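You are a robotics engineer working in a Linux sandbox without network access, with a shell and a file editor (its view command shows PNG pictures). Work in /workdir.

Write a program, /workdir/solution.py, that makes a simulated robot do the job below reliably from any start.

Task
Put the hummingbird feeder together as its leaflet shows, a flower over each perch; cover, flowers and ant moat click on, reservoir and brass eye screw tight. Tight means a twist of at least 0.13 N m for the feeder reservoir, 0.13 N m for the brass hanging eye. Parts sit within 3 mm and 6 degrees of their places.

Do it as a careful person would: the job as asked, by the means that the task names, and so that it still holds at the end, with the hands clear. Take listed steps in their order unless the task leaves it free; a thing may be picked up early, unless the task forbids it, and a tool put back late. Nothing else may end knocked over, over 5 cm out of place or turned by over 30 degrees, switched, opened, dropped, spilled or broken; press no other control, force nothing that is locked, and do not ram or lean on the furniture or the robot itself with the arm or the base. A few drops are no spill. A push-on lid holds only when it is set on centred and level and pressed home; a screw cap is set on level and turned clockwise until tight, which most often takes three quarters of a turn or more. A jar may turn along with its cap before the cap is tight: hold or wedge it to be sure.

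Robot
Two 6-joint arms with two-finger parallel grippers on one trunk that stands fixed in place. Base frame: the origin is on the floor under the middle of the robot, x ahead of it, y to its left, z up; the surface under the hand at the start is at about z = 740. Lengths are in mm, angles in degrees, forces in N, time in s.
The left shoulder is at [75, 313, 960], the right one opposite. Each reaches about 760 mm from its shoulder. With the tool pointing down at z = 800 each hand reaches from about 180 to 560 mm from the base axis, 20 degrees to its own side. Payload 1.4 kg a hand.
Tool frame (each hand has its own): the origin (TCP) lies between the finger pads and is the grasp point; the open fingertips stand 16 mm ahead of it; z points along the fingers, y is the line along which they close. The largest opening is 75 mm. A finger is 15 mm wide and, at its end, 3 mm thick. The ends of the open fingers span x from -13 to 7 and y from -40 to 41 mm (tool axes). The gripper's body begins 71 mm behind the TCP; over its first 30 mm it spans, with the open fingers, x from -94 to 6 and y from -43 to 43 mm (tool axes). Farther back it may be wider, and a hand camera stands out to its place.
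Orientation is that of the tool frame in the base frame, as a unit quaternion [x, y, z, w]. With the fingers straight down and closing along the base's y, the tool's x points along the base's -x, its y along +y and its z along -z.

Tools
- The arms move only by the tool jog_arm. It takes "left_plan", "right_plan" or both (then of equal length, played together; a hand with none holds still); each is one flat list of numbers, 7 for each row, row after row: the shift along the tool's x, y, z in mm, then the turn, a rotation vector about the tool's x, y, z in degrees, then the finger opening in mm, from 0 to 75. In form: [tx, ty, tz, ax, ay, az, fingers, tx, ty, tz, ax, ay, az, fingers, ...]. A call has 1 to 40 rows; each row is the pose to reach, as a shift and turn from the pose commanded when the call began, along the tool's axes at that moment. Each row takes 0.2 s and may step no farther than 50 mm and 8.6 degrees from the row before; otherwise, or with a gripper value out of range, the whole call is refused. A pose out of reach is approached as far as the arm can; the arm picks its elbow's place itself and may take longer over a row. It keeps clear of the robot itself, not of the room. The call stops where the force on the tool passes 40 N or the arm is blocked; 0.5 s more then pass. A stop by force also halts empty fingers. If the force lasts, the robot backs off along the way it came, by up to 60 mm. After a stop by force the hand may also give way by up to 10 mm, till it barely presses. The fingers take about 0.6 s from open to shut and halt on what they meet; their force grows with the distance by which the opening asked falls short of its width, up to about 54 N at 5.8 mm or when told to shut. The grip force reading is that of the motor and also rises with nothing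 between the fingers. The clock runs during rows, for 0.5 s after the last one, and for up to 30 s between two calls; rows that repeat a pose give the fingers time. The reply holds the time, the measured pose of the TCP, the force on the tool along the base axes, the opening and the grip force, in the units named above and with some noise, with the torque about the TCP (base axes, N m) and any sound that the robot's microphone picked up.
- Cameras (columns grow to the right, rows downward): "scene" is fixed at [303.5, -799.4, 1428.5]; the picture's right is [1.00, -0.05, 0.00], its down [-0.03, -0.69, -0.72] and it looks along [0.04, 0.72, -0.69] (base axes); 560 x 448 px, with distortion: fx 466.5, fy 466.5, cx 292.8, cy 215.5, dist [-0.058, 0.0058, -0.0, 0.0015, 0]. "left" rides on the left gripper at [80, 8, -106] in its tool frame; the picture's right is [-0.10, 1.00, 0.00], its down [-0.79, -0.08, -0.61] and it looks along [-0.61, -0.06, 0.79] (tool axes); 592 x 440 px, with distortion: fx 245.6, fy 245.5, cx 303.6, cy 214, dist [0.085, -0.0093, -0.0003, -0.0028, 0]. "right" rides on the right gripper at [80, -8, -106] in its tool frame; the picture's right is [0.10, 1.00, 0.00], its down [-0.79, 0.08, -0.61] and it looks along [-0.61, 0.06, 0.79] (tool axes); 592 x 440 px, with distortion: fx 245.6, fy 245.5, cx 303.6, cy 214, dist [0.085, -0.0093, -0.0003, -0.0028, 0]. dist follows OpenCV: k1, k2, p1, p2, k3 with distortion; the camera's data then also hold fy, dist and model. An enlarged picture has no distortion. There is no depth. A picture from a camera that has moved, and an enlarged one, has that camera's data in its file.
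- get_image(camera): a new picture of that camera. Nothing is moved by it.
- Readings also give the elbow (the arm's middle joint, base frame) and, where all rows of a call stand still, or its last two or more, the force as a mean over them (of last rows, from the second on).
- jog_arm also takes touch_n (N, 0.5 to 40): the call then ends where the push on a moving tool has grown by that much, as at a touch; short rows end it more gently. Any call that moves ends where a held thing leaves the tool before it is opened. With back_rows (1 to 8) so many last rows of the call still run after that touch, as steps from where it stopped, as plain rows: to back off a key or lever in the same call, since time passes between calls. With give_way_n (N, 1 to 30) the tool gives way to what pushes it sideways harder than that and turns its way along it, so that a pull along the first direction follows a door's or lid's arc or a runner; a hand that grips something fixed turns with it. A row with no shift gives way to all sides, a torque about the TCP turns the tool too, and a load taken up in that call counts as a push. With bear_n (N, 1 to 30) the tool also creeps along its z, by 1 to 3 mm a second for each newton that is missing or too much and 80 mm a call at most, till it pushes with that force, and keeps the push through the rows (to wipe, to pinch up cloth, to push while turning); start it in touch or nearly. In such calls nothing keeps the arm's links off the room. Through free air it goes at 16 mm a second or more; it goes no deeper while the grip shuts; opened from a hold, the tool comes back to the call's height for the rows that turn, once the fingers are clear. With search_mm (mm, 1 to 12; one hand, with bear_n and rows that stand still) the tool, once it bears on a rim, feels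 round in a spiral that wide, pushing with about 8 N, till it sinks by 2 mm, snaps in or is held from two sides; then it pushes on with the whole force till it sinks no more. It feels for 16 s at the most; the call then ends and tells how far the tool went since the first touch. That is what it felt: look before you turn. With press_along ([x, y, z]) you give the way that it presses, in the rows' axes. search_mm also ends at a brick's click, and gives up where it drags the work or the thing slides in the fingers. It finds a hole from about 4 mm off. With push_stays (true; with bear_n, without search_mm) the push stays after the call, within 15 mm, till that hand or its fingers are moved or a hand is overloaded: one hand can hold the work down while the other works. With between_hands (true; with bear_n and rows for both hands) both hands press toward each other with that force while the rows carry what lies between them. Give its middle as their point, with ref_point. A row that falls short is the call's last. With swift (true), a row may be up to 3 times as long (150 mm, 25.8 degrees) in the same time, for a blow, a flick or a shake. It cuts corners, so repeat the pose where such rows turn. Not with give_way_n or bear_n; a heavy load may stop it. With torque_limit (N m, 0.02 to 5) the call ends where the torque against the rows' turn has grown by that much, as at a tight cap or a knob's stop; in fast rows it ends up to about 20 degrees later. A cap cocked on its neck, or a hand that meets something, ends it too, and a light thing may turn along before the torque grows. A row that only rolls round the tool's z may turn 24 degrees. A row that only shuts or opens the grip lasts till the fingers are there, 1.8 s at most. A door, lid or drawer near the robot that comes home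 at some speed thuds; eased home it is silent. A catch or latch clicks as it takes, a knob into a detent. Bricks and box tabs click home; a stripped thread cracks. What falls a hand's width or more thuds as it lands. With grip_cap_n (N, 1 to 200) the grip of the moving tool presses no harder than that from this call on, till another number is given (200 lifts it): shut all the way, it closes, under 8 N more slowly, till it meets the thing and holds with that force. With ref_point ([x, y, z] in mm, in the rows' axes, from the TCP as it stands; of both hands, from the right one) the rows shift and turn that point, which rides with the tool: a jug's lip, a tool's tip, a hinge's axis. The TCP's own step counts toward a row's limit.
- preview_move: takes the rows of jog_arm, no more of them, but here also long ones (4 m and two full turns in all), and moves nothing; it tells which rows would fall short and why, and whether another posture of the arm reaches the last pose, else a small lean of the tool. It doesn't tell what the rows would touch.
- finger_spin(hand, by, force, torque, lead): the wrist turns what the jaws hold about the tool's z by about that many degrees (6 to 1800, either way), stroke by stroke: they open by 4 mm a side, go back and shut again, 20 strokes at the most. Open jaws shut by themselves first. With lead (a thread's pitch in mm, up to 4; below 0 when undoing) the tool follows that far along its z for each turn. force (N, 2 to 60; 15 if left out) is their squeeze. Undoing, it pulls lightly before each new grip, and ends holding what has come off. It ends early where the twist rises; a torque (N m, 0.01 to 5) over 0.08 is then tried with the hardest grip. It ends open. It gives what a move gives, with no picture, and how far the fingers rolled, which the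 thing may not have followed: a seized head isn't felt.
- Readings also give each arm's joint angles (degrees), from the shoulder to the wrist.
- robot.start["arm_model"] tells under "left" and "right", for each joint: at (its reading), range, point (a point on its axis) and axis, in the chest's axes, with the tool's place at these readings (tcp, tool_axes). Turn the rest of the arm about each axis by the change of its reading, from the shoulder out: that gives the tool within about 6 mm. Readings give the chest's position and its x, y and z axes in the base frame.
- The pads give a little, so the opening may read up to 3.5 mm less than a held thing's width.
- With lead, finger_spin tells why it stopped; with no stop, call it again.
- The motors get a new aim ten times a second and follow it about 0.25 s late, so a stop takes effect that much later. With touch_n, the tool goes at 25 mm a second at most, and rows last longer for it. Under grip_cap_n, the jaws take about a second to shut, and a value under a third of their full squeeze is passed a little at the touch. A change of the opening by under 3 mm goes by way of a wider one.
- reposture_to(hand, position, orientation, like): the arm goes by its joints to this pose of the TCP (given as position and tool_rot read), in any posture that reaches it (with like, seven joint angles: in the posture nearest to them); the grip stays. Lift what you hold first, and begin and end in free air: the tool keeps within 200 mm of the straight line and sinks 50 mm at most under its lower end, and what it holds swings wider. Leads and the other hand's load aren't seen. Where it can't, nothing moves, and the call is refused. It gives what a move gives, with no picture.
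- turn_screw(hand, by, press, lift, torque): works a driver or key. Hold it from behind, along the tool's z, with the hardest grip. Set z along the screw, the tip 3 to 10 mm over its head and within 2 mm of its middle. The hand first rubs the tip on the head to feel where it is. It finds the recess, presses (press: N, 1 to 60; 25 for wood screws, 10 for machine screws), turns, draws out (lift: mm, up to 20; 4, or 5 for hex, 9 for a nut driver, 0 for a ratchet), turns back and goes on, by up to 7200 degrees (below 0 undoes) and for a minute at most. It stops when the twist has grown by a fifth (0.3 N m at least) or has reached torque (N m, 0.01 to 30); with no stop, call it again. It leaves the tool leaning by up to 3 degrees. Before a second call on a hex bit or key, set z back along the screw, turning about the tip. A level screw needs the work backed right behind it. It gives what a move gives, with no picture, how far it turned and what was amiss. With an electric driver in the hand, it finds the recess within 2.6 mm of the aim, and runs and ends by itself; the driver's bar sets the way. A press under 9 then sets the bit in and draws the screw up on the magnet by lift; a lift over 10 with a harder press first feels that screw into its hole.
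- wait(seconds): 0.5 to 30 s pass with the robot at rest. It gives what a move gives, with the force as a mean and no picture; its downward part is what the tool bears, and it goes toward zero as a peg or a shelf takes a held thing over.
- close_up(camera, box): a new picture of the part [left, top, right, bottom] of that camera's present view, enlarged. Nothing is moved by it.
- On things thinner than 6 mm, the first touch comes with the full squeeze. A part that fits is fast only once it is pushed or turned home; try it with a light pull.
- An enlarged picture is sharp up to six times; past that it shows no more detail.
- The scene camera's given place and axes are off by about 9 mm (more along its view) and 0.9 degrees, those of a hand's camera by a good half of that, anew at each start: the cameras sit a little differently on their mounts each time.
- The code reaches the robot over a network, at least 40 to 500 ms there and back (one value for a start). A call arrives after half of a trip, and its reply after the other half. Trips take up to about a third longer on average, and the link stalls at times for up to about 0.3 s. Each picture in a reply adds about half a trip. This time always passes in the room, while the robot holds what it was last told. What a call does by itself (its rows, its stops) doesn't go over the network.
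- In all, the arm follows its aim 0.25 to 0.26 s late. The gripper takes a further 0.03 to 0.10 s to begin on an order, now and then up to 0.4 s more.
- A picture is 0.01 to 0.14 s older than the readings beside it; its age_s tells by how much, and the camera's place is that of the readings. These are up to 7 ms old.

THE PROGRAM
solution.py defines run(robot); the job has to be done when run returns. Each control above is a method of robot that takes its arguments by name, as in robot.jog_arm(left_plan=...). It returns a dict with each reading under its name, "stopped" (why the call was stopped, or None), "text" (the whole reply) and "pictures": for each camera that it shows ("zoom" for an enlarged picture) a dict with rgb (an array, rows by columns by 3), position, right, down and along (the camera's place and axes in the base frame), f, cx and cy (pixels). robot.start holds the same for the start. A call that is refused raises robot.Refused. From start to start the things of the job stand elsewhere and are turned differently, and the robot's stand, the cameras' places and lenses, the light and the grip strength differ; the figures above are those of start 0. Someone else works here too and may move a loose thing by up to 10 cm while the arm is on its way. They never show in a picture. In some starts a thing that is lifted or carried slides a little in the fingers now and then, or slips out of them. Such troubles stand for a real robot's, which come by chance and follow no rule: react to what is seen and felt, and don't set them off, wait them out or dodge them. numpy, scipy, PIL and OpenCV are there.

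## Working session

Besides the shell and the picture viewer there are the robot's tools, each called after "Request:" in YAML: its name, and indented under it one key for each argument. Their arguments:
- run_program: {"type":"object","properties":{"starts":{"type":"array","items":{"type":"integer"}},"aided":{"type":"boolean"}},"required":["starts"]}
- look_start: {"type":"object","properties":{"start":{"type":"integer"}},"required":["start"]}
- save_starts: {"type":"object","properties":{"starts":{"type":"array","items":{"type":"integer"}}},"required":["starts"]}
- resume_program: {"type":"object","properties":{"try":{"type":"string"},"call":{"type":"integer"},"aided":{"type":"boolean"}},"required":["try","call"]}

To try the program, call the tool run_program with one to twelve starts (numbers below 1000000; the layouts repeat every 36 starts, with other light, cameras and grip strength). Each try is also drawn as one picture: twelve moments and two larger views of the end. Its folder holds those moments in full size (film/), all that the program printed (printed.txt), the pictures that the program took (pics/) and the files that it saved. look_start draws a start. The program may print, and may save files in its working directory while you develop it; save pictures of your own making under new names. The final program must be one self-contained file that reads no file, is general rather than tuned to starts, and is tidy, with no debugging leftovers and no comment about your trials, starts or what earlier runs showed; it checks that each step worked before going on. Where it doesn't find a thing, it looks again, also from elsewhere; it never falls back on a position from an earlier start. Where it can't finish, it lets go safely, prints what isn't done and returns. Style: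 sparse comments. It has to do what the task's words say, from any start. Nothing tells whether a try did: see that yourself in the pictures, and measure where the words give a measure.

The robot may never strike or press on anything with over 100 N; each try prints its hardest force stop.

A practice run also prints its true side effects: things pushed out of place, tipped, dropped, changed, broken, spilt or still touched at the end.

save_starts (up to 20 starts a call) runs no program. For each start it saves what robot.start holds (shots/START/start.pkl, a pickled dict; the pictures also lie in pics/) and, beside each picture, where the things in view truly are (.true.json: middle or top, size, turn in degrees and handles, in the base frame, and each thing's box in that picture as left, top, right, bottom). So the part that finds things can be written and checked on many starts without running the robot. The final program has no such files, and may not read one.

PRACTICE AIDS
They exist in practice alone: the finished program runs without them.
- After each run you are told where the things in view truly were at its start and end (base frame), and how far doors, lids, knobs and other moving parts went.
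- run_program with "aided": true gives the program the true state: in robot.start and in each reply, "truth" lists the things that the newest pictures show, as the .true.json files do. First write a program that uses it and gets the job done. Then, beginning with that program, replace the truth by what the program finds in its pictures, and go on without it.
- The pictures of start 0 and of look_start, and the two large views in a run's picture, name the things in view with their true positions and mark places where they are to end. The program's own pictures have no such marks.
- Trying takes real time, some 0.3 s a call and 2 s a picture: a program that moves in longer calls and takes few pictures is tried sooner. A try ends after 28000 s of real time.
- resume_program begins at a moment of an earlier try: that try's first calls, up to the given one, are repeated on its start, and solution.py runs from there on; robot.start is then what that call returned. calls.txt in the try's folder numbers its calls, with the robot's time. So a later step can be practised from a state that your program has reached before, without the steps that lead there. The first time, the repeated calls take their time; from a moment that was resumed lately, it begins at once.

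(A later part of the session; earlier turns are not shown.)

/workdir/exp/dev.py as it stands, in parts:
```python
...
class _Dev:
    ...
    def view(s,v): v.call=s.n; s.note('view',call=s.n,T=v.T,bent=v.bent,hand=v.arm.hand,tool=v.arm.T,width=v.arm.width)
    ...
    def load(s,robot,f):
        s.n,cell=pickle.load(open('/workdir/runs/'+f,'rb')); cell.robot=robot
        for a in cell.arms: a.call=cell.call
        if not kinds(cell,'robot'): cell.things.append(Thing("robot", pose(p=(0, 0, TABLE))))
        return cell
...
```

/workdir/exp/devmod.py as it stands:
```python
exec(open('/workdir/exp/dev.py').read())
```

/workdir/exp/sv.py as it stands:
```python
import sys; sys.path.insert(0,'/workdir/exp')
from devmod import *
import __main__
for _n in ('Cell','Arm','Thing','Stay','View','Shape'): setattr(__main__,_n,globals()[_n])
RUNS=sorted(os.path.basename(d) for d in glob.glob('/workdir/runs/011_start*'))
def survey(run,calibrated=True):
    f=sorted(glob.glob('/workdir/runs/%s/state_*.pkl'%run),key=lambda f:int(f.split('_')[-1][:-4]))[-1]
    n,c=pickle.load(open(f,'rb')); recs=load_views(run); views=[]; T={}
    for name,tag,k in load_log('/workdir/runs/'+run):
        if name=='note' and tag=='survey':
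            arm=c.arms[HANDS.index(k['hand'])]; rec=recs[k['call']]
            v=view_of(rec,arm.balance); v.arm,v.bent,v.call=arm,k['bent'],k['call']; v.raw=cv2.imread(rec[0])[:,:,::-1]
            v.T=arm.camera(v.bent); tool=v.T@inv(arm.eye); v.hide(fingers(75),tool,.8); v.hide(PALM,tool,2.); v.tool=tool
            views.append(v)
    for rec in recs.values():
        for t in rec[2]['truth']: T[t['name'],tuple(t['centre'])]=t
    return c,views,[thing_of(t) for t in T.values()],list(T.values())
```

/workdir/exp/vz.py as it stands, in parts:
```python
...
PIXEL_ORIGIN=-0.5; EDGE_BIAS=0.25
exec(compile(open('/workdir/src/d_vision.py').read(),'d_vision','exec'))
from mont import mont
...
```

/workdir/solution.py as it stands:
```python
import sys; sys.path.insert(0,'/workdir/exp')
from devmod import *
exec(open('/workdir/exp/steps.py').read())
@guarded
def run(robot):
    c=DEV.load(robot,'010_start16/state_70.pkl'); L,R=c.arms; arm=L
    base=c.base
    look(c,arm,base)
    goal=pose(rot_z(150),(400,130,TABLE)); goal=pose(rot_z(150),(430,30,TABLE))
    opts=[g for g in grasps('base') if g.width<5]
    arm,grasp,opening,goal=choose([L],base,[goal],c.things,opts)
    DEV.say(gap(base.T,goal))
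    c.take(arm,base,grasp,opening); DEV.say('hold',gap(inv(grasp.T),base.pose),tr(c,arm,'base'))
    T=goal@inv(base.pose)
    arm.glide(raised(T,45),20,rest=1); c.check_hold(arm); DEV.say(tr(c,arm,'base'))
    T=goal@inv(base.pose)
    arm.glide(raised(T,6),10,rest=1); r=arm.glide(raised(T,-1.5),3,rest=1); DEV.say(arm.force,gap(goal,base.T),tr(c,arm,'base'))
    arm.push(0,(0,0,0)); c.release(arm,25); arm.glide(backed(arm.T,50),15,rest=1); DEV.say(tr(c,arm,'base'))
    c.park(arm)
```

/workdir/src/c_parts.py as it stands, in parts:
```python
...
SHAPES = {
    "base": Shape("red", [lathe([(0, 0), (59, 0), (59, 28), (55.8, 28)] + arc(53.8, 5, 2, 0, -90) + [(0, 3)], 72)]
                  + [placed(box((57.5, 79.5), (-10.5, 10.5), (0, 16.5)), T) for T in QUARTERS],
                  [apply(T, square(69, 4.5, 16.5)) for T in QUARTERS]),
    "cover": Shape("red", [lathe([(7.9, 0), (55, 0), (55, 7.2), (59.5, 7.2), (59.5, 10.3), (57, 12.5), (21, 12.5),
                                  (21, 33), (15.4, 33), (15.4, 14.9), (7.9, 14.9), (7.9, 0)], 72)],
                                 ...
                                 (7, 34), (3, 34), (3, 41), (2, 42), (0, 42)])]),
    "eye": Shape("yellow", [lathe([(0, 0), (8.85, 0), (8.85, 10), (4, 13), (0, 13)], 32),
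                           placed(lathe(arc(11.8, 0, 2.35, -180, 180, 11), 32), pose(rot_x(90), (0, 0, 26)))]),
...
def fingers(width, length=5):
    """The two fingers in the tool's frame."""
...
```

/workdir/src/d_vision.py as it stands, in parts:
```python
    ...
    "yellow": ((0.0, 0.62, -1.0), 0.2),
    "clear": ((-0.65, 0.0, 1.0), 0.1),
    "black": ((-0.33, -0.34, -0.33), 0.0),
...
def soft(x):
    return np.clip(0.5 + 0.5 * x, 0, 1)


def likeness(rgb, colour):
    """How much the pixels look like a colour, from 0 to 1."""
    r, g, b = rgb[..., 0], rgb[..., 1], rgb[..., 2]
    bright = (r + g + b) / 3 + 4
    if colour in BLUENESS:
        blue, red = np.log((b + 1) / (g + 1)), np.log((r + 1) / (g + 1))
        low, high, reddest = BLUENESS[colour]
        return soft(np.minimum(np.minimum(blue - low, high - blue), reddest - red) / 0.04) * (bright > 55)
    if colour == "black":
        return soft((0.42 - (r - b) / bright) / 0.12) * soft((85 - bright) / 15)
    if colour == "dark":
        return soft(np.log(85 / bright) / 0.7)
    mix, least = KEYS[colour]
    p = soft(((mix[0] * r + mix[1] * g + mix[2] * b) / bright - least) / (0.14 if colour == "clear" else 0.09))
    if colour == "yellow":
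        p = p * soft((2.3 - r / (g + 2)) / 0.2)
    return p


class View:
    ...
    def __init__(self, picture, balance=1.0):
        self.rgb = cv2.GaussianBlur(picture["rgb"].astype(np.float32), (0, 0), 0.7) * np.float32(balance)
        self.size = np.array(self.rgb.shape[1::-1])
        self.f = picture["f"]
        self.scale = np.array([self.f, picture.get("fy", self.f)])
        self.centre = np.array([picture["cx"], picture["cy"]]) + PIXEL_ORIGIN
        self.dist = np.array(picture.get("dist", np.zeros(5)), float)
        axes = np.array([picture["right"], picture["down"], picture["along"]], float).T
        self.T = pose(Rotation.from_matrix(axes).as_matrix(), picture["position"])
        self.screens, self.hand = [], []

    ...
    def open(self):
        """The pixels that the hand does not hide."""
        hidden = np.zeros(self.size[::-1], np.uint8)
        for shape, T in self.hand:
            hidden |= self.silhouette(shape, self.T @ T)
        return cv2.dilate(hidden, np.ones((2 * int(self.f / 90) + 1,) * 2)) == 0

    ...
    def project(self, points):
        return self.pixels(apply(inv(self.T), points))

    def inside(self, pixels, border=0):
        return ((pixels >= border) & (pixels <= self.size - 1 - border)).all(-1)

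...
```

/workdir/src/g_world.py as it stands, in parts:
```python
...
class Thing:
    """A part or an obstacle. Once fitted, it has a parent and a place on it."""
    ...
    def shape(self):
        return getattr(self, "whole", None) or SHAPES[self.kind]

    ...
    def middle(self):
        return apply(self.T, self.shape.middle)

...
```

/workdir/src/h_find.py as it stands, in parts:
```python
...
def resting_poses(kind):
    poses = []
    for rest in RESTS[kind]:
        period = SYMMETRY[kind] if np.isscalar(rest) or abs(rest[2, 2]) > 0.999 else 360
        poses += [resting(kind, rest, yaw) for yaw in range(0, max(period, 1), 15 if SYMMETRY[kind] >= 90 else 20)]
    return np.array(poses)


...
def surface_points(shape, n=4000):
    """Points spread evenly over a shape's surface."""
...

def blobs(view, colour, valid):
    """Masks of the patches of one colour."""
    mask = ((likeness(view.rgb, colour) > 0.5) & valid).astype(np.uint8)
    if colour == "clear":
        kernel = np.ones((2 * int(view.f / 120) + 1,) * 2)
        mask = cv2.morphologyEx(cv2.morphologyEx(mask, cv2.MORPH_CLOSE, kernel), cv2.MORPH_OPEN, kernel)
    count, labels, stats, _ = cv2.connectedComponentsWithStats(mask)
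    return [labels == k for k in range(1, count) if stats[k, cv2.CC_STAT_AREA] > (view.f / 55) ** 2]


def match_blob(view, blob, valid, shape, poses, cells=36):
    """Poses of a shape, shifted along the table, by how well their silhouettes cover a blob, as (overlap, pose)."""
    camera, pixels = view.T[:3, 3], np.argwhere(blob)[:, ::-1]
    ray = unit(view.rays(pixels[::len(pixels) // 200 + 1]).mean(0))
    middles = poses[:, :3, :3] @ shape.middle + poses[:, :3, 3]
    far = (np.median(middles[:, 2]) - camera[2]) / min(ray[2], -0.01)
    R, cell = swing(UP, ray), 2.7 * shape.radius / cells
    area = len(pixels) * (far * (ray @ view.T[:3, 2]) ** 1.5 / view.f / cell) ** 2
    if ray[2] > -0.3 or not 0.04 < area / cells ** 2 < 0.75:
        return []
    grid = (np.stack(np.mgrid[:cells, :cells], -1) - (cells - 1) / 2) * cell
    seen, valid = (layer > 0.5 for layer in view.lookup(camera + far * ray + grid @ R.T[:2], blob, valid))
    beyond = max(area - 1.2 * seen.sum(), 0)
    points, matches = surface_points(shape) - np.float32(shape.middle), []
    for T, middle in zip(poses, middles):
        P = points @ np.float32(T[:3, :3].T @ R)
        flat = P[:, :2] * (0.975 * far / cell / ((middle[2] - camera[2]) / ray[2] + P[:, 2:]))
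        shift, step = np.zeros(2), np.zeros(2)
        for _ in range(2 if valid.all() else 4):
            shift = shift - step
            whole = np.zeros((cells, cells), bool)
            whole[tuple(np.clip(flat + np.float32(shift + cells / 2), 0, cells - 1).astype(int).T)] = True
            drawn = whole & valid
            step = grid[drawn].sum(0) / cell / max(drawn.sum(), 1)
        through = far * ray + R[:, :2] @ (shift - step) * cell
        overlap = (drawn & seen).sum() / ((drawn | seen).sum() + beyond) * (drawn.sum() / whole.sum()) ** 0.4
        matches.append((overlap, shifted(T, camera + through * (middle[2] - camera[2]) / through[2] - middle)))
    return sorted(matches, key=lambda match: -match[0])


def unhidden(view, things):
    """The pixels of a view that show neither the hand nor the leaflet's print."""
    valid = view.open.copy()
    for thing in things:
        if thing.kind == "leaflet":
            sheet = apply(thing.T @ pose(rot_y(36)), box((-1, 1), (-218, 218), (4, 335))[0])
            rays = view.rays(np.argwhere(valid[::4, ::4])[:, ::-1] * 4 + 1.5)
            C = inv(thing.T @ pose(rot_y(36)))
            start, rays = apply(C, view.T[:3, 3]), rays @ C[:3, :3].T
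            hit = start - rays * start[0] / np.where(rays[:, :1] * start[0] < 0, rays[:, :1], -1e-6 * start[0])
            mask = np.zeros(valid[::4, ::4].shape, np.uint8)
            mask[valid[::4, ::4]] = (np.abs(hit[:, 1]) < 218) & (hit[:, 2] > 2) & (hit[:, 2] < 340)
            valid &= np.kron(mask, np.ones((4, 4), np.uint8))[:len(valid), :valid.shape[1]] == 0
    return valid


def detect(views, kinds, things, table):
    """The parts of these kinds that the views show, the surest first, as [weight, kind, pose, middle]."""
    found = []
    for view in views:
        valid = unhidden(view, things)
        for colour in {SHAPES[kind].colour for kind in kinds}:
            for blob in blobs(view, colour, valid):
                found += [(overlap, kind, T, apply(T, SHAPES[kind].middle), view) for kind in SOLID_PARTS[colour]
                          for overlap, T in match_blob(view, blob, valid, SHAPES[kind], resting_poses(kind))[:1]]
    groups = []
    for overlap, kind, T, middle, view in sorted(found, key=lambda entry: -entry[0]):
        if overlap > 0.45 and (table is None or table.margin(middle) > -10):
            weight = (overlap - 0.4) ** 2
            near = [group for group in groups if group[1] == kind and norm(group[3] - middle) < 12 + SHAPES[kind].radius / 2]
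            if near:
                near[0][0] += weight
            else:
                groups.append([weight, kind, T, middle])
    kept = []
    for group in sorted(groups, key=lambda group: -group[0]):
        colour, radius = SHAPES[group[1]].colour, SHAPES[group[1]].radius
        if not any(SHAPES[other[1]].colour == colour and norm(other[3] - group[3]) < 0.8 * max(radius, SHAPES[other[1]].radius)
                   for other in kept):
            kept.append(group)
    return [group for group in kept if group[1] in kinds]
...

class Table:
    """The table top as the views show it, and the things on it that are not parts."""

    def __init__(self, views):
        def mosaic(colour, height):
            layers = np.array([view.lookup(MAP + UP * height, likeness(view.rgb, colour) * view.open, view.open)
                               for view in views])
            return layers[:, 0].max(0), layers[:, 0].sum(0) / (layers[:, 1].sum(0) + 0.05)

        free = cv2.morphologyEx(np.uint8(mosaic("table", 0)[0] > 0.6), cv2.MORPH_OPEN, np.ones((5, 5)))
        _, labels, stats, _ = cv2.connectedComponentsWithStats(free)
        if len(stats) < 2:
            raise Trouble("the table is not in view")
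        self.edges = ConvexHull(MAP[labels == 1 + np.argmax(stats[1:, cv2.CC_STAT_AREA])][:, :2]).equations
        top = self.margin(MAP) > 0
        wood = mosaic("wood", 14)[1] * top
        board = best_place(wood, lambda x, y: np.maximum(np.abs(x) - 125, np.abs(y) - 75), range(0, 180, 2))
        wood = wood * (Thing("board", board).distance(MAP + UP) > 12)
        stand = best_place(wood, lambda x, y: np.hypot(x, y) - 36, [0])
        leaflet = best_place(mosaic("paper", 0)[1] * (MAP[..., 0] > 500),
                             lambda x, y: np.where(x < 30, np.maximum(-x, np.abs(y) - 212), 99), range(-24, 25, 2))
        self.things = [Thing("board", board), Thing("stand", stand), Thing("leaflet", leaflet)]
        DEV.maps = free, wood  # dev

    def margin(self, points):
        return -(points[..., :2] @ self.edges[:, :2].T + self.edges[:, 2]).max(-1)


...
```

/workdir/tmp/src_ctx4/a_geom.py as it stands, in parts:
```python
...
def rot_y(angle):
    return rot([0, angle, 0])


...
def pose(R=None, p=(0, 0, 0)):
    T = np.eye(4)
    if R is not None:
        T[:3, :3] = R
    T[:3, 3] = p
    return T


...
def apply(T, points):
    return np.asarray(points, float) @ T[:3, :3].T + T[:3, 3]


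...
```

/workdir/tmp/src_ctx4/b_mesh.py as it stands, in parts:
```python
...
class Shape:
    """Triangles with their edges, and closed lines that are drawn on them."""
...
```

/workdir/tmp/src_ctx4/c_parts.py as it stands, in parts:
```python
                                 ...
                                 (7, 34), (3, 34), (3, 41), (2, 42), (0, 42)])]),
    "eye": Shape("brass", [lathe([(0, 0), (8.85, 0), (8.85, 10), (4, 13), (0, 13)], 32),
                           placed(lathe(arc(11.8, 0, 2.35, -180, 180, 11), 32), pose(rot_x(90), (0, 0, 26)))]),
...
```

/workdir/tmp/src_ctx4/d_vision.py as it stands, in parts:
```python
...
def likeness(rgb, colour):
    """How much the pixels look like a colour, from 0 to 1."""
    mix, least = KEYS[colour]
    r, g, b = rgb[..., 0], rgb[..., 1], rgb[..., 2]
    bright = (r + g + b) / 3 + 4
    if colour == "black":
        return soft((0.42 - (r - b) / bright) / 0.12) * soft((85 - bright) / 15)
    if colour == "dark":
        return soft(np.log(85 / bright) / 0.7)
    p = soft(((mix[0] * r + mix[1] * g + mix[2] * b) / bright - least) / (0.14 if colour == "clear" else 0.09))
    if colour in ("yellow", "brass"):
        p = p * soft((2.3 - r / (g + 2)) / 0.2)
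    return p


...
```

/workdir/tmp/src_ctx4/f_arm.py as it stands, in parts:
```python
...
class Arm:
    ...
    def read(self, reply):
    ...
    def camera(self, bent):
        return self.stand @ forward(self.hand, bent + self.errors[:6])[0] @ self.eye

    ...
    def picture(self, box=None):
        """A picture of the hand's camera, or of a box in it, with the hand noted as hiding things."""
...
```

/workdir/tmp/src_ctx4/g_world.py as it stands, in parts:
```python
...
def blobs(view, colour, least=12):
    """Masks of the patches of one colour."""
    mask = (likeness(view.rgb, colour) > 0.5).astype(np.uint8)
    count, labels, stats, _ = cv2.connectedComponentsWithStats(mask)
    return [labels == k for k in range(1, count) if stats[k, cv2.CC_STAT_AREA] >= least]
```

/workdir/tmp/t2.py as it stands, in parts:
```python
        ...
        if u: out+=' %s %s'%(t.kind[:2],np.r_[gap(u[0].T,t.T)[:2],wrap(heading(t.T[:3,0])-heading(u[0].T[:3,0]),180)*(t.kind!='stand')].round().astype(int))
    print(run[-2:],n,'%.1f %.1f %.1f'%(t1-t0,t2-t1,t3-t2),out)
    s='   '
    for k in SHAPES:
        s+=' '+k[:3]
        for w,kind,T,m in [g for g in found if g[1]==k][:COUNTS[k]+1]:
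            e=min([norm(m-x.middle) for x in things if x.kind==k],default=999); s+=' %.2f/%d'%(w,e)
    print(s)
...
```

View /workdir/tmp/m.png

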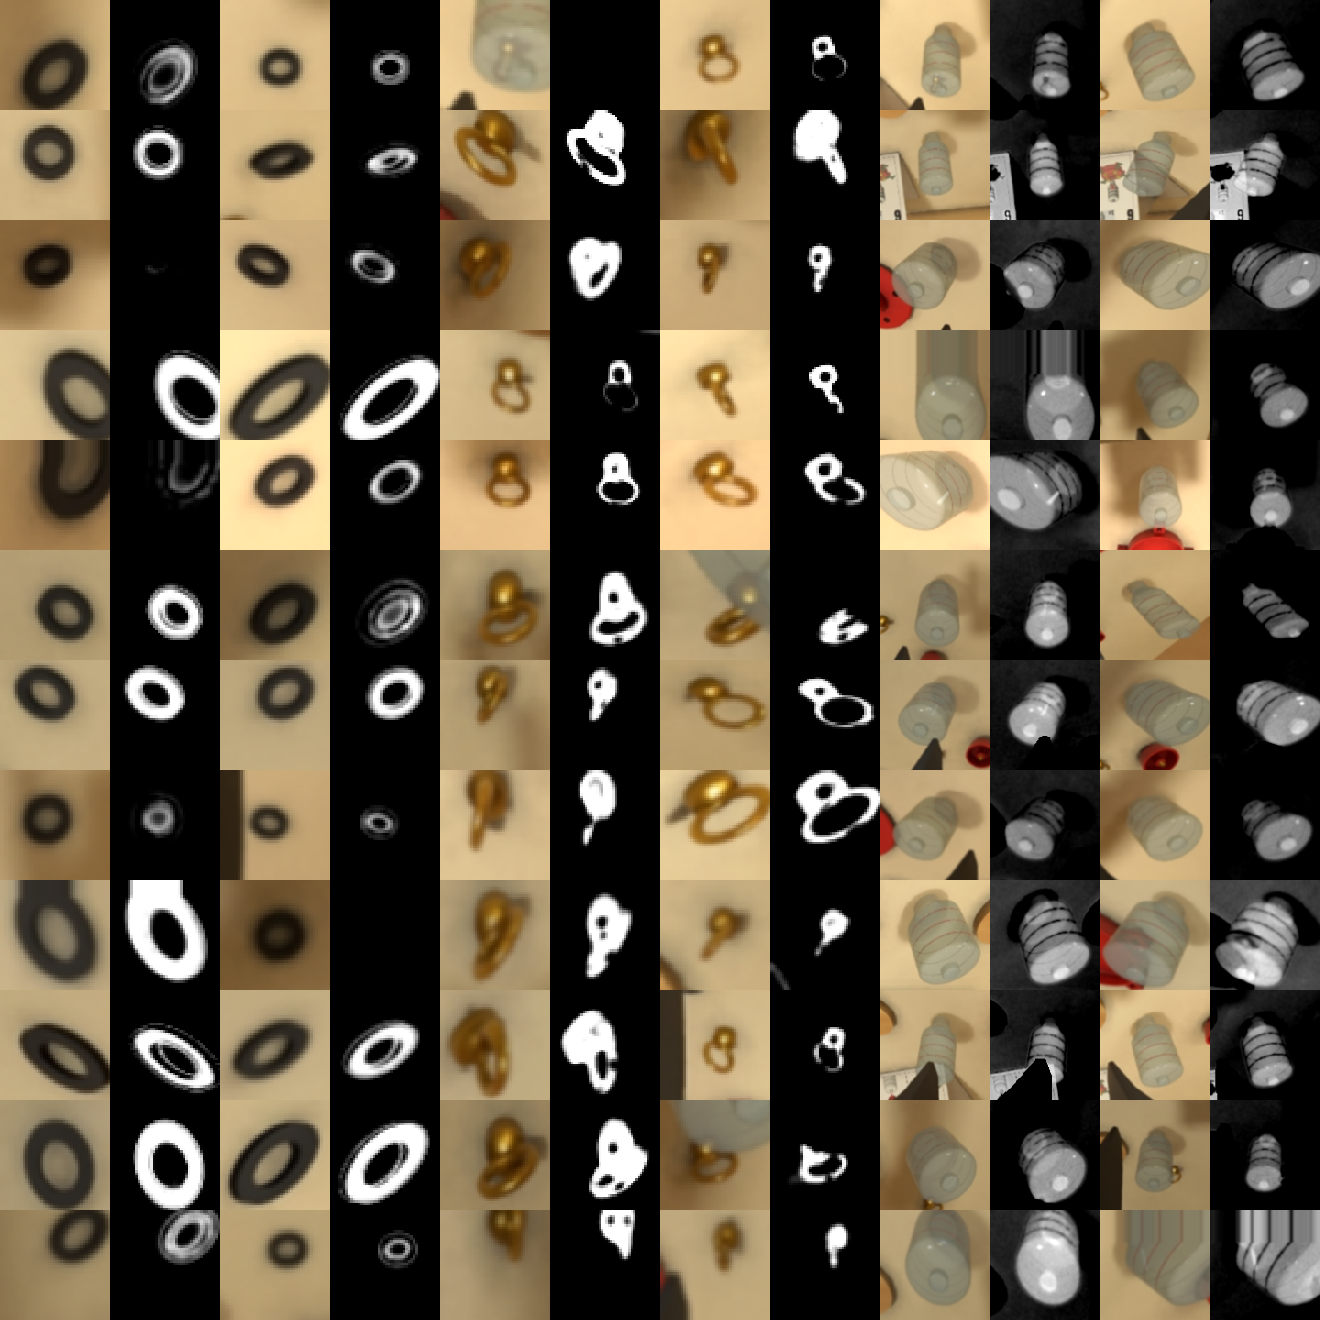

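```bash
cd /workdir; cat > tmp/t5.py <<'E'
import sys; sys.path.insert(0,'/workdir/exp')
from sv import *
D={}
for run in RUNS:
    c,views,things,_=survey(run)
    for a,e in zip(c.arms,pickle.load(open('tmp/cal_%s.pkl'%run,'rb'))): a.errors=e
    for v in views:
        v.T=v.arm.camera(v.bent); v.hand=[(fingers(75),inv(v.arm.eye)),(PALM,inv(v.arm.eye))]
        bl=blobs(v,'yellow',v.open); cs=[np.argwhere(b).mean(0)[::-1] for b in bl]
        for u in things:
            if apply(inv(v.T),u.middle)[2]<50 or norm(u.middle-v.T[:3,3])>550: continue
            p=v.project(u.middle[None])[0]
            if not(v.inside(p,20) and v.open[int(p[1]),int(p[0])]): continue
            if u.kind in('flower','eye'):
                for b,q in zip(bl,cs):
                    if norm(p-q)<12: x=v.rgb[b]; D.setdefault(u.kind,[]).append((np.median(np.log(x[:,0]/x[:,1])),np.median(x[:,1])/np.median(v.rgb[cv2.dilate(np.uint8(b),np.ones((15,15)))>0+b*1][:,1])))
            if u.kind=='reservoir':
                x=cv2.getRectSubPix(v.rgb,(11,11),tuple(p)).reshape(-1,3); D.setdefault(u.kind,[]).append((np.median(np.log(x[:,0]/x[:,1])),np.median(np.log(x[:,2]/x[:,1])),np.median((x[:,2]-.65*x[:,0])/x.mean(1))))
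            if u.kind=='gasket':
                x=cv2.getRectSubPix(v.rgb,(35,35),tuple(p)).reshape(-1,3); o=np.argsort(x[:,1]); d=x[o[:40]].mean(0); D.setdefault(u.kind,[]).append((np.log(d[0]/d[1]),np.log(d[2]/d[1]),d[1]/x[o[900],1],d.mean()))
for k,x in D.items(): print(k,len(x)); print(np.percentile(x,[0,3,15,50,85,97,100],axis=0).T)
E
python3 tmp/t5.py
```

```text
Traceback (most recent call last):
  File "/workdir/tmp/t5.py", line 11, in <module>
    if apply(inv(v.T),u.middle)[2]<50 or norm(u.middle-v.T[:3,3])>550: continue
                      ^^^^^^^^
  File "/workdir/src/g_world.py", line 21, in middle
    return apply(self.T, self.shape.middle)
                         ^^^^^^^^^^
  File "/workdir/src/g_world.py", line 17, in shape
    return getattr(self, "whole", None) or SHAPES[self.kind]
                                           ~~~~~~^^^^^^^^^^^
KeyError: 'board'
```

```bash
cd /workdir; sed -i 's/        for u in things:/        for u in [t for t in things if t.kind in SHAPES]:/' tmp/t5.py; python3 tmp/t5.py
```

```text
gasket 30
[[ 0.09  0.1   0.16  0.18  0.3   0.41  0.47]
 [-0.87 -0.72 -0.54 -0.41 -0.29 -0.23 -0.15]
 [ 0.07  0.08  0.12  0.18  0.22  0.26  0.29]
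 [11.59 12.68 16.65 29.63 39.33 47.07 48.01]]
reservoir 35
[[ 0.02  0.02  0.05  0.06  0.08  0.09  0.19]
 [-0.31 -0.3  -0.27 -0.24 -0.18 -0.17 -0.15]
 [ 0.03  0.04  0.05  0.1   0.14  0.18  0.19]]
eye 36
[[0.34 0.35 0.37 0.4  0.43 0.47 0.49]
 [0.45 0.46 0.48 0.51 0.57 0.66 0.67]]
flower 135
[[0.1  0.17 0.21 0.24 0.28 0.36 0.41]
 [0.78 0.85 0.93 0.99 1.05 1.16 1.27]]
```

```bash
cd /workdir; python3 - <<'E'
s=open('src/d_vision.py').read()
s=s.replace('"clear": ((-0.65, 0.0, 1.0), 0.1)','"clear": ((-0.65, 0.0, 1.0), 0.045)').replace('''    "clear": ((''','''    "brass": ((0.0, 0.62, -1.0), 0.18),
    "clear": ((''').replace('(0.14 if colour == "clear" else 0.09)','(0.06 if colour == "clear" else 0.09)').replace('if colour == "yellow":','if colour in ("yellow", "brass"):')
s=s.replace('''        return soft((0.42 - (r - b) / bright) / 0.12) * soft((85 - bright) / 15)''','''        return soft(np.log(80 / bright) / 0.4) * soft((0.5 - np.abs(np.log((r + 3) / (g + 3)) - 0.25)) / 0.15)''')
open('src/d_vision.py','w').write(s)
s=open('src/c_parts.py').read().replace('"eye": Shape("yellow"','"eye": Shape("brass"'); open('src/c_parts.py','w').write(s)
s=open('src/h_find.py').read()
i=s.index("def blobs"); j=s.index("def match_blob")
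s=s[:i]+'''def blobs(view, colour, valid):
    """Masks of the patches of one colour."""
    def around(share):
        return np.ones((2 * int(view.f * share / 2) + 1,) * 2)

    red, green = view.rgb[..., 0], view.rgb[..., 1]
    mask = likeness(view.rgb, colour) > 0.5
    if colour == "black":
        mask &= green < 0.5 * cv2.morphologyEx(green, cv2.MORPH_CLOSE, around(0.15))
    mask = np.uint8(mask & valid)
    if colour == "clear":
        mask = cv2.morphologyEx(mask & ~view.glare, cv2.MORPH_CLOSE, around(0.025))
        mask = cv2.morphologyEx(mask, cv2.MORPH_OPEN, around(0.025))
    count, labels, stats, _ = cv2.connectedComponentsWithStats(mask)
    found = [labels == k for k in range(1, count) if stats[k, cv2.CC_STAT_AREA] > (view.f / 55) ** 2]
    if colour in ("yellow", "brass"):
        def brassy(blob):
            beside = np.median(green[cv2.dilate(np.uint8(blob), around(0.06)) > blob])
            return 2.5 * np.log(np.median(red[blob] / green[blob])) - np.median(green[blob]) / beside > 0.1

        found = [blob for blob in found if brassy(blob) == (colour == "brass")]
    return found


'''+s[j:]
open('src/h_find.py','w').write(s)
s=open('src/d_vision.py').read()
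s=s.replace('''        self.size = np.array''','''        self.glare = picture["rgb"].max(2) > 248
        self.size = np.array''')
open('src/d_vision.py','w').write(s)
s=open('tmp/t2.py').read()
s=s.replace("    for k in SHAPES:","    for k in ('flower','gasket','reservoir','eye'):").replace(",out)\n",",end='')\n")
open('tmp/t2.py','w').write(s)
E
python3 tmp/t2.py
```

```text
36 [0, 0] 0.0 2.9 5.0    flo 0.90/20 0.50/18 0.36/10 0.35/10 gas 0.44/9 0.00/225 res 0.30/70 0.02/37 eye 0.02/565 0.02/21
37 [0, 0] 0.0 2.9 6.0    flo 1.10/14 0.89/11 0.73/6 0.44/13 0.00/134 gas 0.33/7 0.02/212 res 0.20/63 0.14/10 eye 0.32/8
39 [0, 0] 0.0 2.9 5.4    flo 1.15/8 1.01/14 0.99/3 0.38/9 gas 0.89/8 res 0.10/55 0.05/7 eye 0.30/7 0.07/857
40 [0, 0] 0.0 2.9 5.6    flo 1.24/6 0.63/12 0.56/8 0.34/12 gas 0.63/10 0.11/140 res 0.17/11 0.12/68 eye 0.03/368 0.01/9
41 [0, 0] 0.0 2.9 6.2    flo 1.49/7 0.76/5 0.66/7 0.31/12 0.30/18 gas 0.28/11 0.11/174 res 0.32/16 0.01/111 eye 0.03/911 0.02/16
42 [0, 0] 0.0 2.8 4.9    flo 0.89/5 0.81/6 0.38/12 0.32/11 gas 0.48/6 0.07/314 res 0.35/7 eye 0.12/7 0.08/570
43 [0, 0] 0.0 2.9 4.7    flo 1.13/12 0.87/19 0.82/15 0.34/14 gas 0.56/14 0.09/242 res 0.40/9 eye 0.09/11 0.04/543
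46 [0, 0] 0.0 2.9 6.3    flo 1.36/2 1.28/8 0.51/8 0.36/8 0.09/103 gas 0.43/6 0.02/490 res 0.08/451 0.02/525 eye 0.11/8 0.05/328
48 [0, 0] 0.0 3.0 5.0    flo 0.90/5 0.69/7 0.46/6 0.44/6 0.00/93 gas 0.67/3 0.04/237 res 0.54/21 eye 0.11/1 0.06/574
53 [0, 0] 0.0 2.8 6.7    flo 0.94/7 0.84/6 0.83/5 0.81/12 gas 0.57/2 0.15/330 res 0.31/80 0.11/74 eye 0.09/3 0.02/427
54 [0, 0] 0.0 2.8 6.1    flo 1.67/7 1.54/4 1.10/7 0.10/8 0.00/72 gas 0.39/3 0.06/711 res 0.17/74 0.17/64 eye 0.17/6 0.02/740
55 [0, 0] 0.0 2.9 5.7    flo 1.59/12 1.15/9 0.82/9 0.64/11 0.00/301 gas 0.52/18 0.13/215 res 0.33/19 0.24/66 eye 0.07/16 0.02/912
```

```bash
cd /workdir; python3 - <<'E'
s=open('src/h_find.py').read()
i=s.index("def unhidden"); j=s.index("class Table")
s=s[:i]+'''def unhidden(view, things):
    """The pixels of a view that show neither the hand nor the leaflet's print."""
    hidden = np.zeros(view.size[::-1], np.uint8)
    for thing in things:
        if thing.kind == "leaflet":
            y, z = np.mgrid[-218:219:10.9, 2:340:10]
            P = apply(inv(view.T) @ thing.T @ pose(rot_y(36)), np.c_[0 * y.ravel(), y.ravel(), z.ravel()])
            pixels = view.pixels(P[P[:, 2] > 0.45 * norm(P, axis=1)])
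            if len(pixels):
                cv2.fillConvexPoly(hidden, cv2.convexHull(pixels.astype(np.int32)), 1)
    return view.open & (hidden == 0)


def presence(view, shape, T, valid):
    """The share of a shape that the view can show, and how much of that has the shape's colour."""
    P = apply(inv(view.T) @ T, surface_points(shape)[::16])
    pixels = view.pixels(P)
    pixels = pixels[view.inside(pixels) & (P[:, 2] > 0.5 * norm(P, axis=1))].round().astype(int)
    pixels = pixels[valid[pixels[:, 1], pixels[:, 0]]]
    colour = likeness(view.rgb[pixels[:, 1], pixels[:, 0]], shape.colour)
    return len(pixels) / len(P), np.sum(colour > 0.5) / max(len(pixels), 1)


def detect(views, kinds, things, table):
    """The parts of these kinds that the views show, the surest first, as (weight, Thing)."""
    found, valids = [], [unhidden(view, things) for view in views]
    for view, valid in zip(views, valids):
        for colour in {SHAPES[kind].colour for kind in kinds}:
            for blob, kind in itertools.product(blobs(view, colour, valid), SHAPES):
                if SHAPES[kind].colour == colour:
                    matches = match_blob(view, blob, valid, SHAPES[kind], resting_poses(kind))
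                    by_rest = {round(T[2, 3]): (overlap, Thing(kind, T), view) for overlap, T in matches[::-1]}
                    found += [entry for entry in by_rest.values() if entry[0] > max(0.33, matches[0][0] - 0.2)]
    groups = []
    for overlap, thing, view in sorted(found, key=lambda entry: -entry[0]):
        for first, votes in groups:
            if (first.kind == thing.kind and abs(first.T[2, 3] - thing.T[2, 3]) < 0.5
                    and norm(first.middle - thing.middle) < 14 + thing.shape.radius / 8):
                votes.setdefault(view, overlap)
                break
        else:
            groups.append((thing, {view: overlap}))
    ranked = []
    for thing, votes in groups:
        if table is None or table.margin(thing.middle) > -10:
            others = [presence(view, thing.shape, thing.T, valid) for view, valid in zip(views, valids)
                      if view not in votes and norm(view.T[:3, 3] - thing.middle) < 600]
            doubts = sum(shown > 0.8 and colour < 0.05 for shown, colour in others)
            usual = abs(thing.T[2, 3] - resting_poses(thing.kind)[0, 2, 3]) < 0.5
            weight = sum((overlap - 0.3) ** 2 for overlap in votes.values()) * (len(votes) / (len(votes) + doubts)) ** 2
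            ranked.append((weight * (1 if usual else 0.6), thing))
    kept = []
    for weight, thing in sorted(ranked, key=lambda entry: -entry[0]):
        if not any(other.shape.colour == thing.shape.colour
                   and norm(other.middle - thing.middle) < max(other.shape.radius, thing.shape.radius) for _, other in kept):
            kept.append((weight, thing))
    return [entry for entry in kept if entry[1].kind in kinds]


'''+s[j:]
open('src/h_find.py','w').write(s)
s=open('tmp/t2.py').read()
s=s.replace("('flower','gasket','reservoir','eye')","SHAPES").replace("for w,kind,T,m in [g for g in found if g[1]==k][:COUNTS[k]+1]:","for w,t in [g for g in found if g[1].kind==k][:COUNTS[k]+1]:\n            m=t.middle").replace("s+=' %.2f/%d'%(w,e)","s+=' %.2f/%d'%(w,e)+'*'*(abs(t.T[2,3]-resting_poses(k)[0,2,3])>.5).item()").replace("n,'%.1f %.1f %.1f'%(t1-t0,t2-t1,t3-t2)","'%.1f'%(t3-t2)")
open('tmp/t2.py','w').write(s)
E
python3 tmp/t2.py
```

```text
36 5.1    bas 1.25/7 cov 1.20/8 per 0.59/11 0.54/9 0.53/10 0.39/16 0.02/118* flo 1.31/10 0.76/10 0.53/10 0.53/10 0.01/74* gas 0.69/9 0.04/840 res 0.52/16 0.15/78* moa 0.52/11 0.09/325* eye 0.03/567* 0.03/21*
37 6.0    bas 2.00/11 cov 1.27/9 per 0.95/9 0.81/9 0.66/12 0.56/13 0.02/107 flo 1.58/10 1.31/11 0.99/11 0.64/13 0.14/20* gas 0.51/7 0.04/820 res 0.68/2 0.18/63* moa 1.85/6 0.01/958* eye 0.58/8 0.01/189*
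39 5.2    bas 1.20/9 cov 1.24/8 0.04/451 per 0.68/13 0.39/8 0.33/9 0.14/13* 0.00/310 flo 1.63/8 1.50/9 1.49/10 0.40/9* 0.03/23* gas 1.41/8 0.02/255 res 0.25/8 0.02/393* moa 1.74/9 0.00/167* eye 0.51/7 0.02/874
40 5.8    bas 1.87/11 0.00/299 cov 1.49/11 per 0.79/11 0.75/12 0.55/6 0.50/9* 0.18/31 flo 1.85/6 0.93/11 0.84/6 0.50/9 0.00/42* gas 1.12/10 0.19/140 res 0.44/11 0.01/96* moa 1.82/10 0.14/148 eye 0.05/9 0.02/368
41 6.3    bas 1.44/4 cov 0.92/13 per 0.85/6 0.81/8 0.70/5 0.62/5 0.07/28* flo 2.20/7 1.09/5 1.01/7 0.91/9 0.04/28* gas 0.53/11 0.19/174 res 0.37/16 0.13/78* moa 0.39/9 0.17/260 eye 0.07/14 0.03/96*
42 4.8    bas 1.59/7 cov 1.26/6 per 1.26/6 0.71/7 0.25/8 0.16/7 0.01/24* flo 1.28/5 1.20/6 0.54/7 0.50/11 0.13/20* gas 0.70/6 0.18/314 res 0.61/7 0.00/99* moa 2.03/8 0.01/761 eye 0.24/7 0.02/672*
43 4.8    bas 1.46/12 cov 1.10/14 per 0.88/14 0.78/14 0.72/13 0.29/14 0.00/78 flo 1.70/12 1.27/14 0.80/18 0.53/12 0.05/20* gas 0.87/14 0.21/242 res 0.60/9 0.00/597* moa 1.20/10 0.01/635* eye 0.19/11 0.02/258
46 6.6    bas 1.10/12 cov 1.17/6 0.03/553 per 0.65/7 0.52/8 0.39/10 0.33/9 0.03/317 flo 2.04/7 1.90/8 0.72/13 0.52/8 0.11/103* gas 0.69/6 0.06/489 res 0.04/20 0.02/451* moa 1.60/6 0.01/521 eye 0.27/8 0.01/328
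48 5.2    bas 1.06/6 cov 1.28/2 per 0.89/7 0.72/4 0.63/3 0.17/6 0.00/93 flo 1.31/5 0.98/4 0.67/6 0.64/6 0.02/93* gas 1.04/3 0.09/237 res 1.25/6 0.17/63* moa 1.83/4 0.01/695* eye 0.26/1 0.02/881
53 7.0    bas 1.73/9 0.00/257 cov 0.89/7 per 0.96/5 0.75/6 0.74/9 0.55/3 0.02/24* flo 1.44/3 1.21/6 1.21/5 1.19/7 0.13/15* gas 0.95/2 0.29/314 res 0.49/17 0.15/80* moa 1.35/10 0.00/799* eye 0.23/3 0.06/427
54 6.1    bas 1.15/3 0.00/340 cov 0.54/1 per 1.20/4 0.81/2 0.48/3 0.47/3 0.00/54 flo 2.37/1 2.25/4 1.54/5 0.15/4 0.11/18* gas 0.58/3 0.10/712 res 0.60/7 0.16/74* moa 0.34/6 0.00/1052* eye 0.35/6 0.03/740*
55 5.7    bas 1.48/10 cov 1.30/17 per 1.14/15 0.93/8 0.54/9 0.45/11* 0.01/59 flo 2.35/12 1.67/9 1.22/9 0.95/11 0.19/18* gas 0.80/18 0.22/215 res 1.00/19 0.22/66* moa 1.56/19 0.01/185* eye 0.18/16 0.03/921*
```

```bash
cd /workdir; for r in 020 028 033; do echo "== $r"; sed -n '/^def run/,$p' runs/${r}_start16/solution.py | cut -c1-260; done; grep -E "gasket|peck" runs/020_start16/printed.txt | cut -c1-200 | head -8
```

```text
== 020
def run(robot):
    c=DEV.load(robot,'019_start16/state_198.pkl'); L,R=c.arms
    base,cover=c.base,kinds(c,'cover')[0]; g=kinds(c,'gasket')[0]; res=kinds(c,'reservoir')[0]
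    c.park(R)
    arm,grasp,seat=get(c,g,cover,SEATS['gasket'][1],[L]); DEV.save(c)
    c.enter(arm,cover,seat,2.0); goal=cover.T@seat
    DEV.say('in',gap(goal,g.T)); c.release(arm,36); arm.glide(raised(arm.T,30),15,rest=2)
    g.put(goal,parent=cover); truth(c,arm,'base','gasket'); c.sight(arm,base); DEV.save(c)
    arm,grasp,seat=get(c,res,cover,SEATS['reservoir'][1],[L]); DEV.save(c)
== 028
def run(robot):
    c=DEV.load(robot,'027_start16/state_423.pkl'); L,R=c.arms; arm=L
    base,cover,res=c.base,kinds(c,'cover')[0],kinds(c,'reservoir')[0]; moat=arm.load; tip=moat.pose[:3,3]
    def rep(tag,r): DEV.say(tag,gap(res.T@seat,moat.T)[:3],arm.force,arm.torque,DEV.text(r),tr(c,arm,'cover','reservoir','moat'))
    seats=[SEATS['moat'][1][0]@pose(rot_z(a)) for a in range(0,360,15)]
    seat=min(seats,key=lambda S: strain(arm,raised(res.T@S@inv(moat.pose),45)))
    c.enter(arm,res,seat,2.5); DEV.save(c)
    for F in (2,4,7,10,14,0): rep(F,arm.push(F,tip))
    c.release(arm,70); rep('up',arm.glide(raised(arm.T,50),12,rest=2)); moat.put(res.T@seat,parent=res); DEV.save(c)
    eye=kinds(c,'eye')[0]
    arm,grasp,seat=get(c,eye,moat,SEATS['eye'][1],[L]); DEV.save(c)
== 033
def run(robot):
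    c=DEV.load(robot,'032_start16/state_508.pkl'); L,R=c.arms; arm=L
    base,cover,res,moat,eye=[kinds(c,k)[0] for k in ('base','cover','reservoir','moat','eye')]
    S=SEATS['eye'][1][0]; total=0
    def span(A,T0): return max([0]+[a for a in range(0,250,10) if all(arm.angles(about(A,-b,T0))[1]>4 for b in range(0,a+1,10))])
    for s in range(6):
        A=moat.T@S; tip=eye.pose[:3,3]
        if s:
            r=arm.push(8,tip); DEV.say('push',arm.force,arm.torque,DEV.text(r),tr(c,arm,'base','cover','moat','eye'))
            T0=arm.T; far=span(A,T0); a=0
            while a+20<=far:
                r=arm.follow([about(A,-a-b,T0) for b in range(5,21,5)],rest=1,force=8,tip=tip); a+=20; total+=20
                DEV.say(total,gap(about(A,-a,T0),arm.T),arm.force,arm.torque,DEV.text(r),[t[:3] for t in tr(c,arm,'base','cover','moat','eye')])
                if abs(arm.torque[2])>0.2: DEV.save(c); return
        arm.push(0,tip,2); E=pose(levelled(eye.T)[:3,:3],np.r_[A[:2,3],A[2,3]+1.5]); c.release(arm,55); T1=arm.T
        gs=[g for g in grasps('eye') if g.lean==-10 and g.cost>0]
        g=max(gs,key=lambda g: span(A,E@g.T)); N=E@g.T
        turn=wrap(heading(N[:3,0])-heading(T1[:3,0])-100)+100
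        arm.follow([between(about(A,turn*k,T1),about(A,turn*(k-1),N),k) for k in np.linspace(0,1,int(abs(turn)/8)+4)[1:]],rest=1)
        c.sight(arm,base,3); N=shifted(N,np.r_[(moat.T@S-A)[:2,3],0]); E=N@inv(g.T)
        arm.settle(N,1.0,(0,0,0),3); DEV.say('regrip',turn,g.width,span(A,N),gap(N,arm.T)); r=arm.grip(0); DEV.say(arm.width,DEV.text(r))
        eye.put(E,hand=arm); arm.load=eye; DEV.save(c)
[202 214s] fit gasket score 0.85 shown 1.00 [ 7.87  7.01  1.61 -0.28 -0.05 -0.67]
[202 214s] choose gasket 1708 502 2.2 ('left', 0, 51)
[206 222s] fit gasket score 0.96 shown 1.00 [-1.31  1.55  1.12  0.72 -0.48  0.53]
[215 231s] fit held gasket score 0.93 shown 0.81 [ 2.56 -0.83  0.14 -0.43  0.16 -0.02]
[227 245s] peck [0. 0.] hover [ 1.78 -1.39 23.06] landed [-0.44  0.25 17.38] then [-0.4   0.23 17.08] [ 0.9 -0.1  5.7] 
[237 256s] peck [ 0.25 -0.25] hover [ 1.93 -1.57 21.83] landed [ 0.32 -0.37 17.43] then [ 0.19 -0.27 17.21] [ 0.4 -1.   5. ] 
[247 267s] peck [0.75 0.75] hover [ 2.68 -0.38 22.7 ] landed [ 0.77  1.05 17.44] then [ 0.73  1.08 17.1 ] [ 0.2 -0.4  6.3] 
[257 279s] peck [-0.75 -0.75] hover [ 1.54 -2.53 21.3 ] landed [-0.07 -1.31 17.07] then [-0.01 -1.36 16.69] [ 0.7 -0.7  4.9] 
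```

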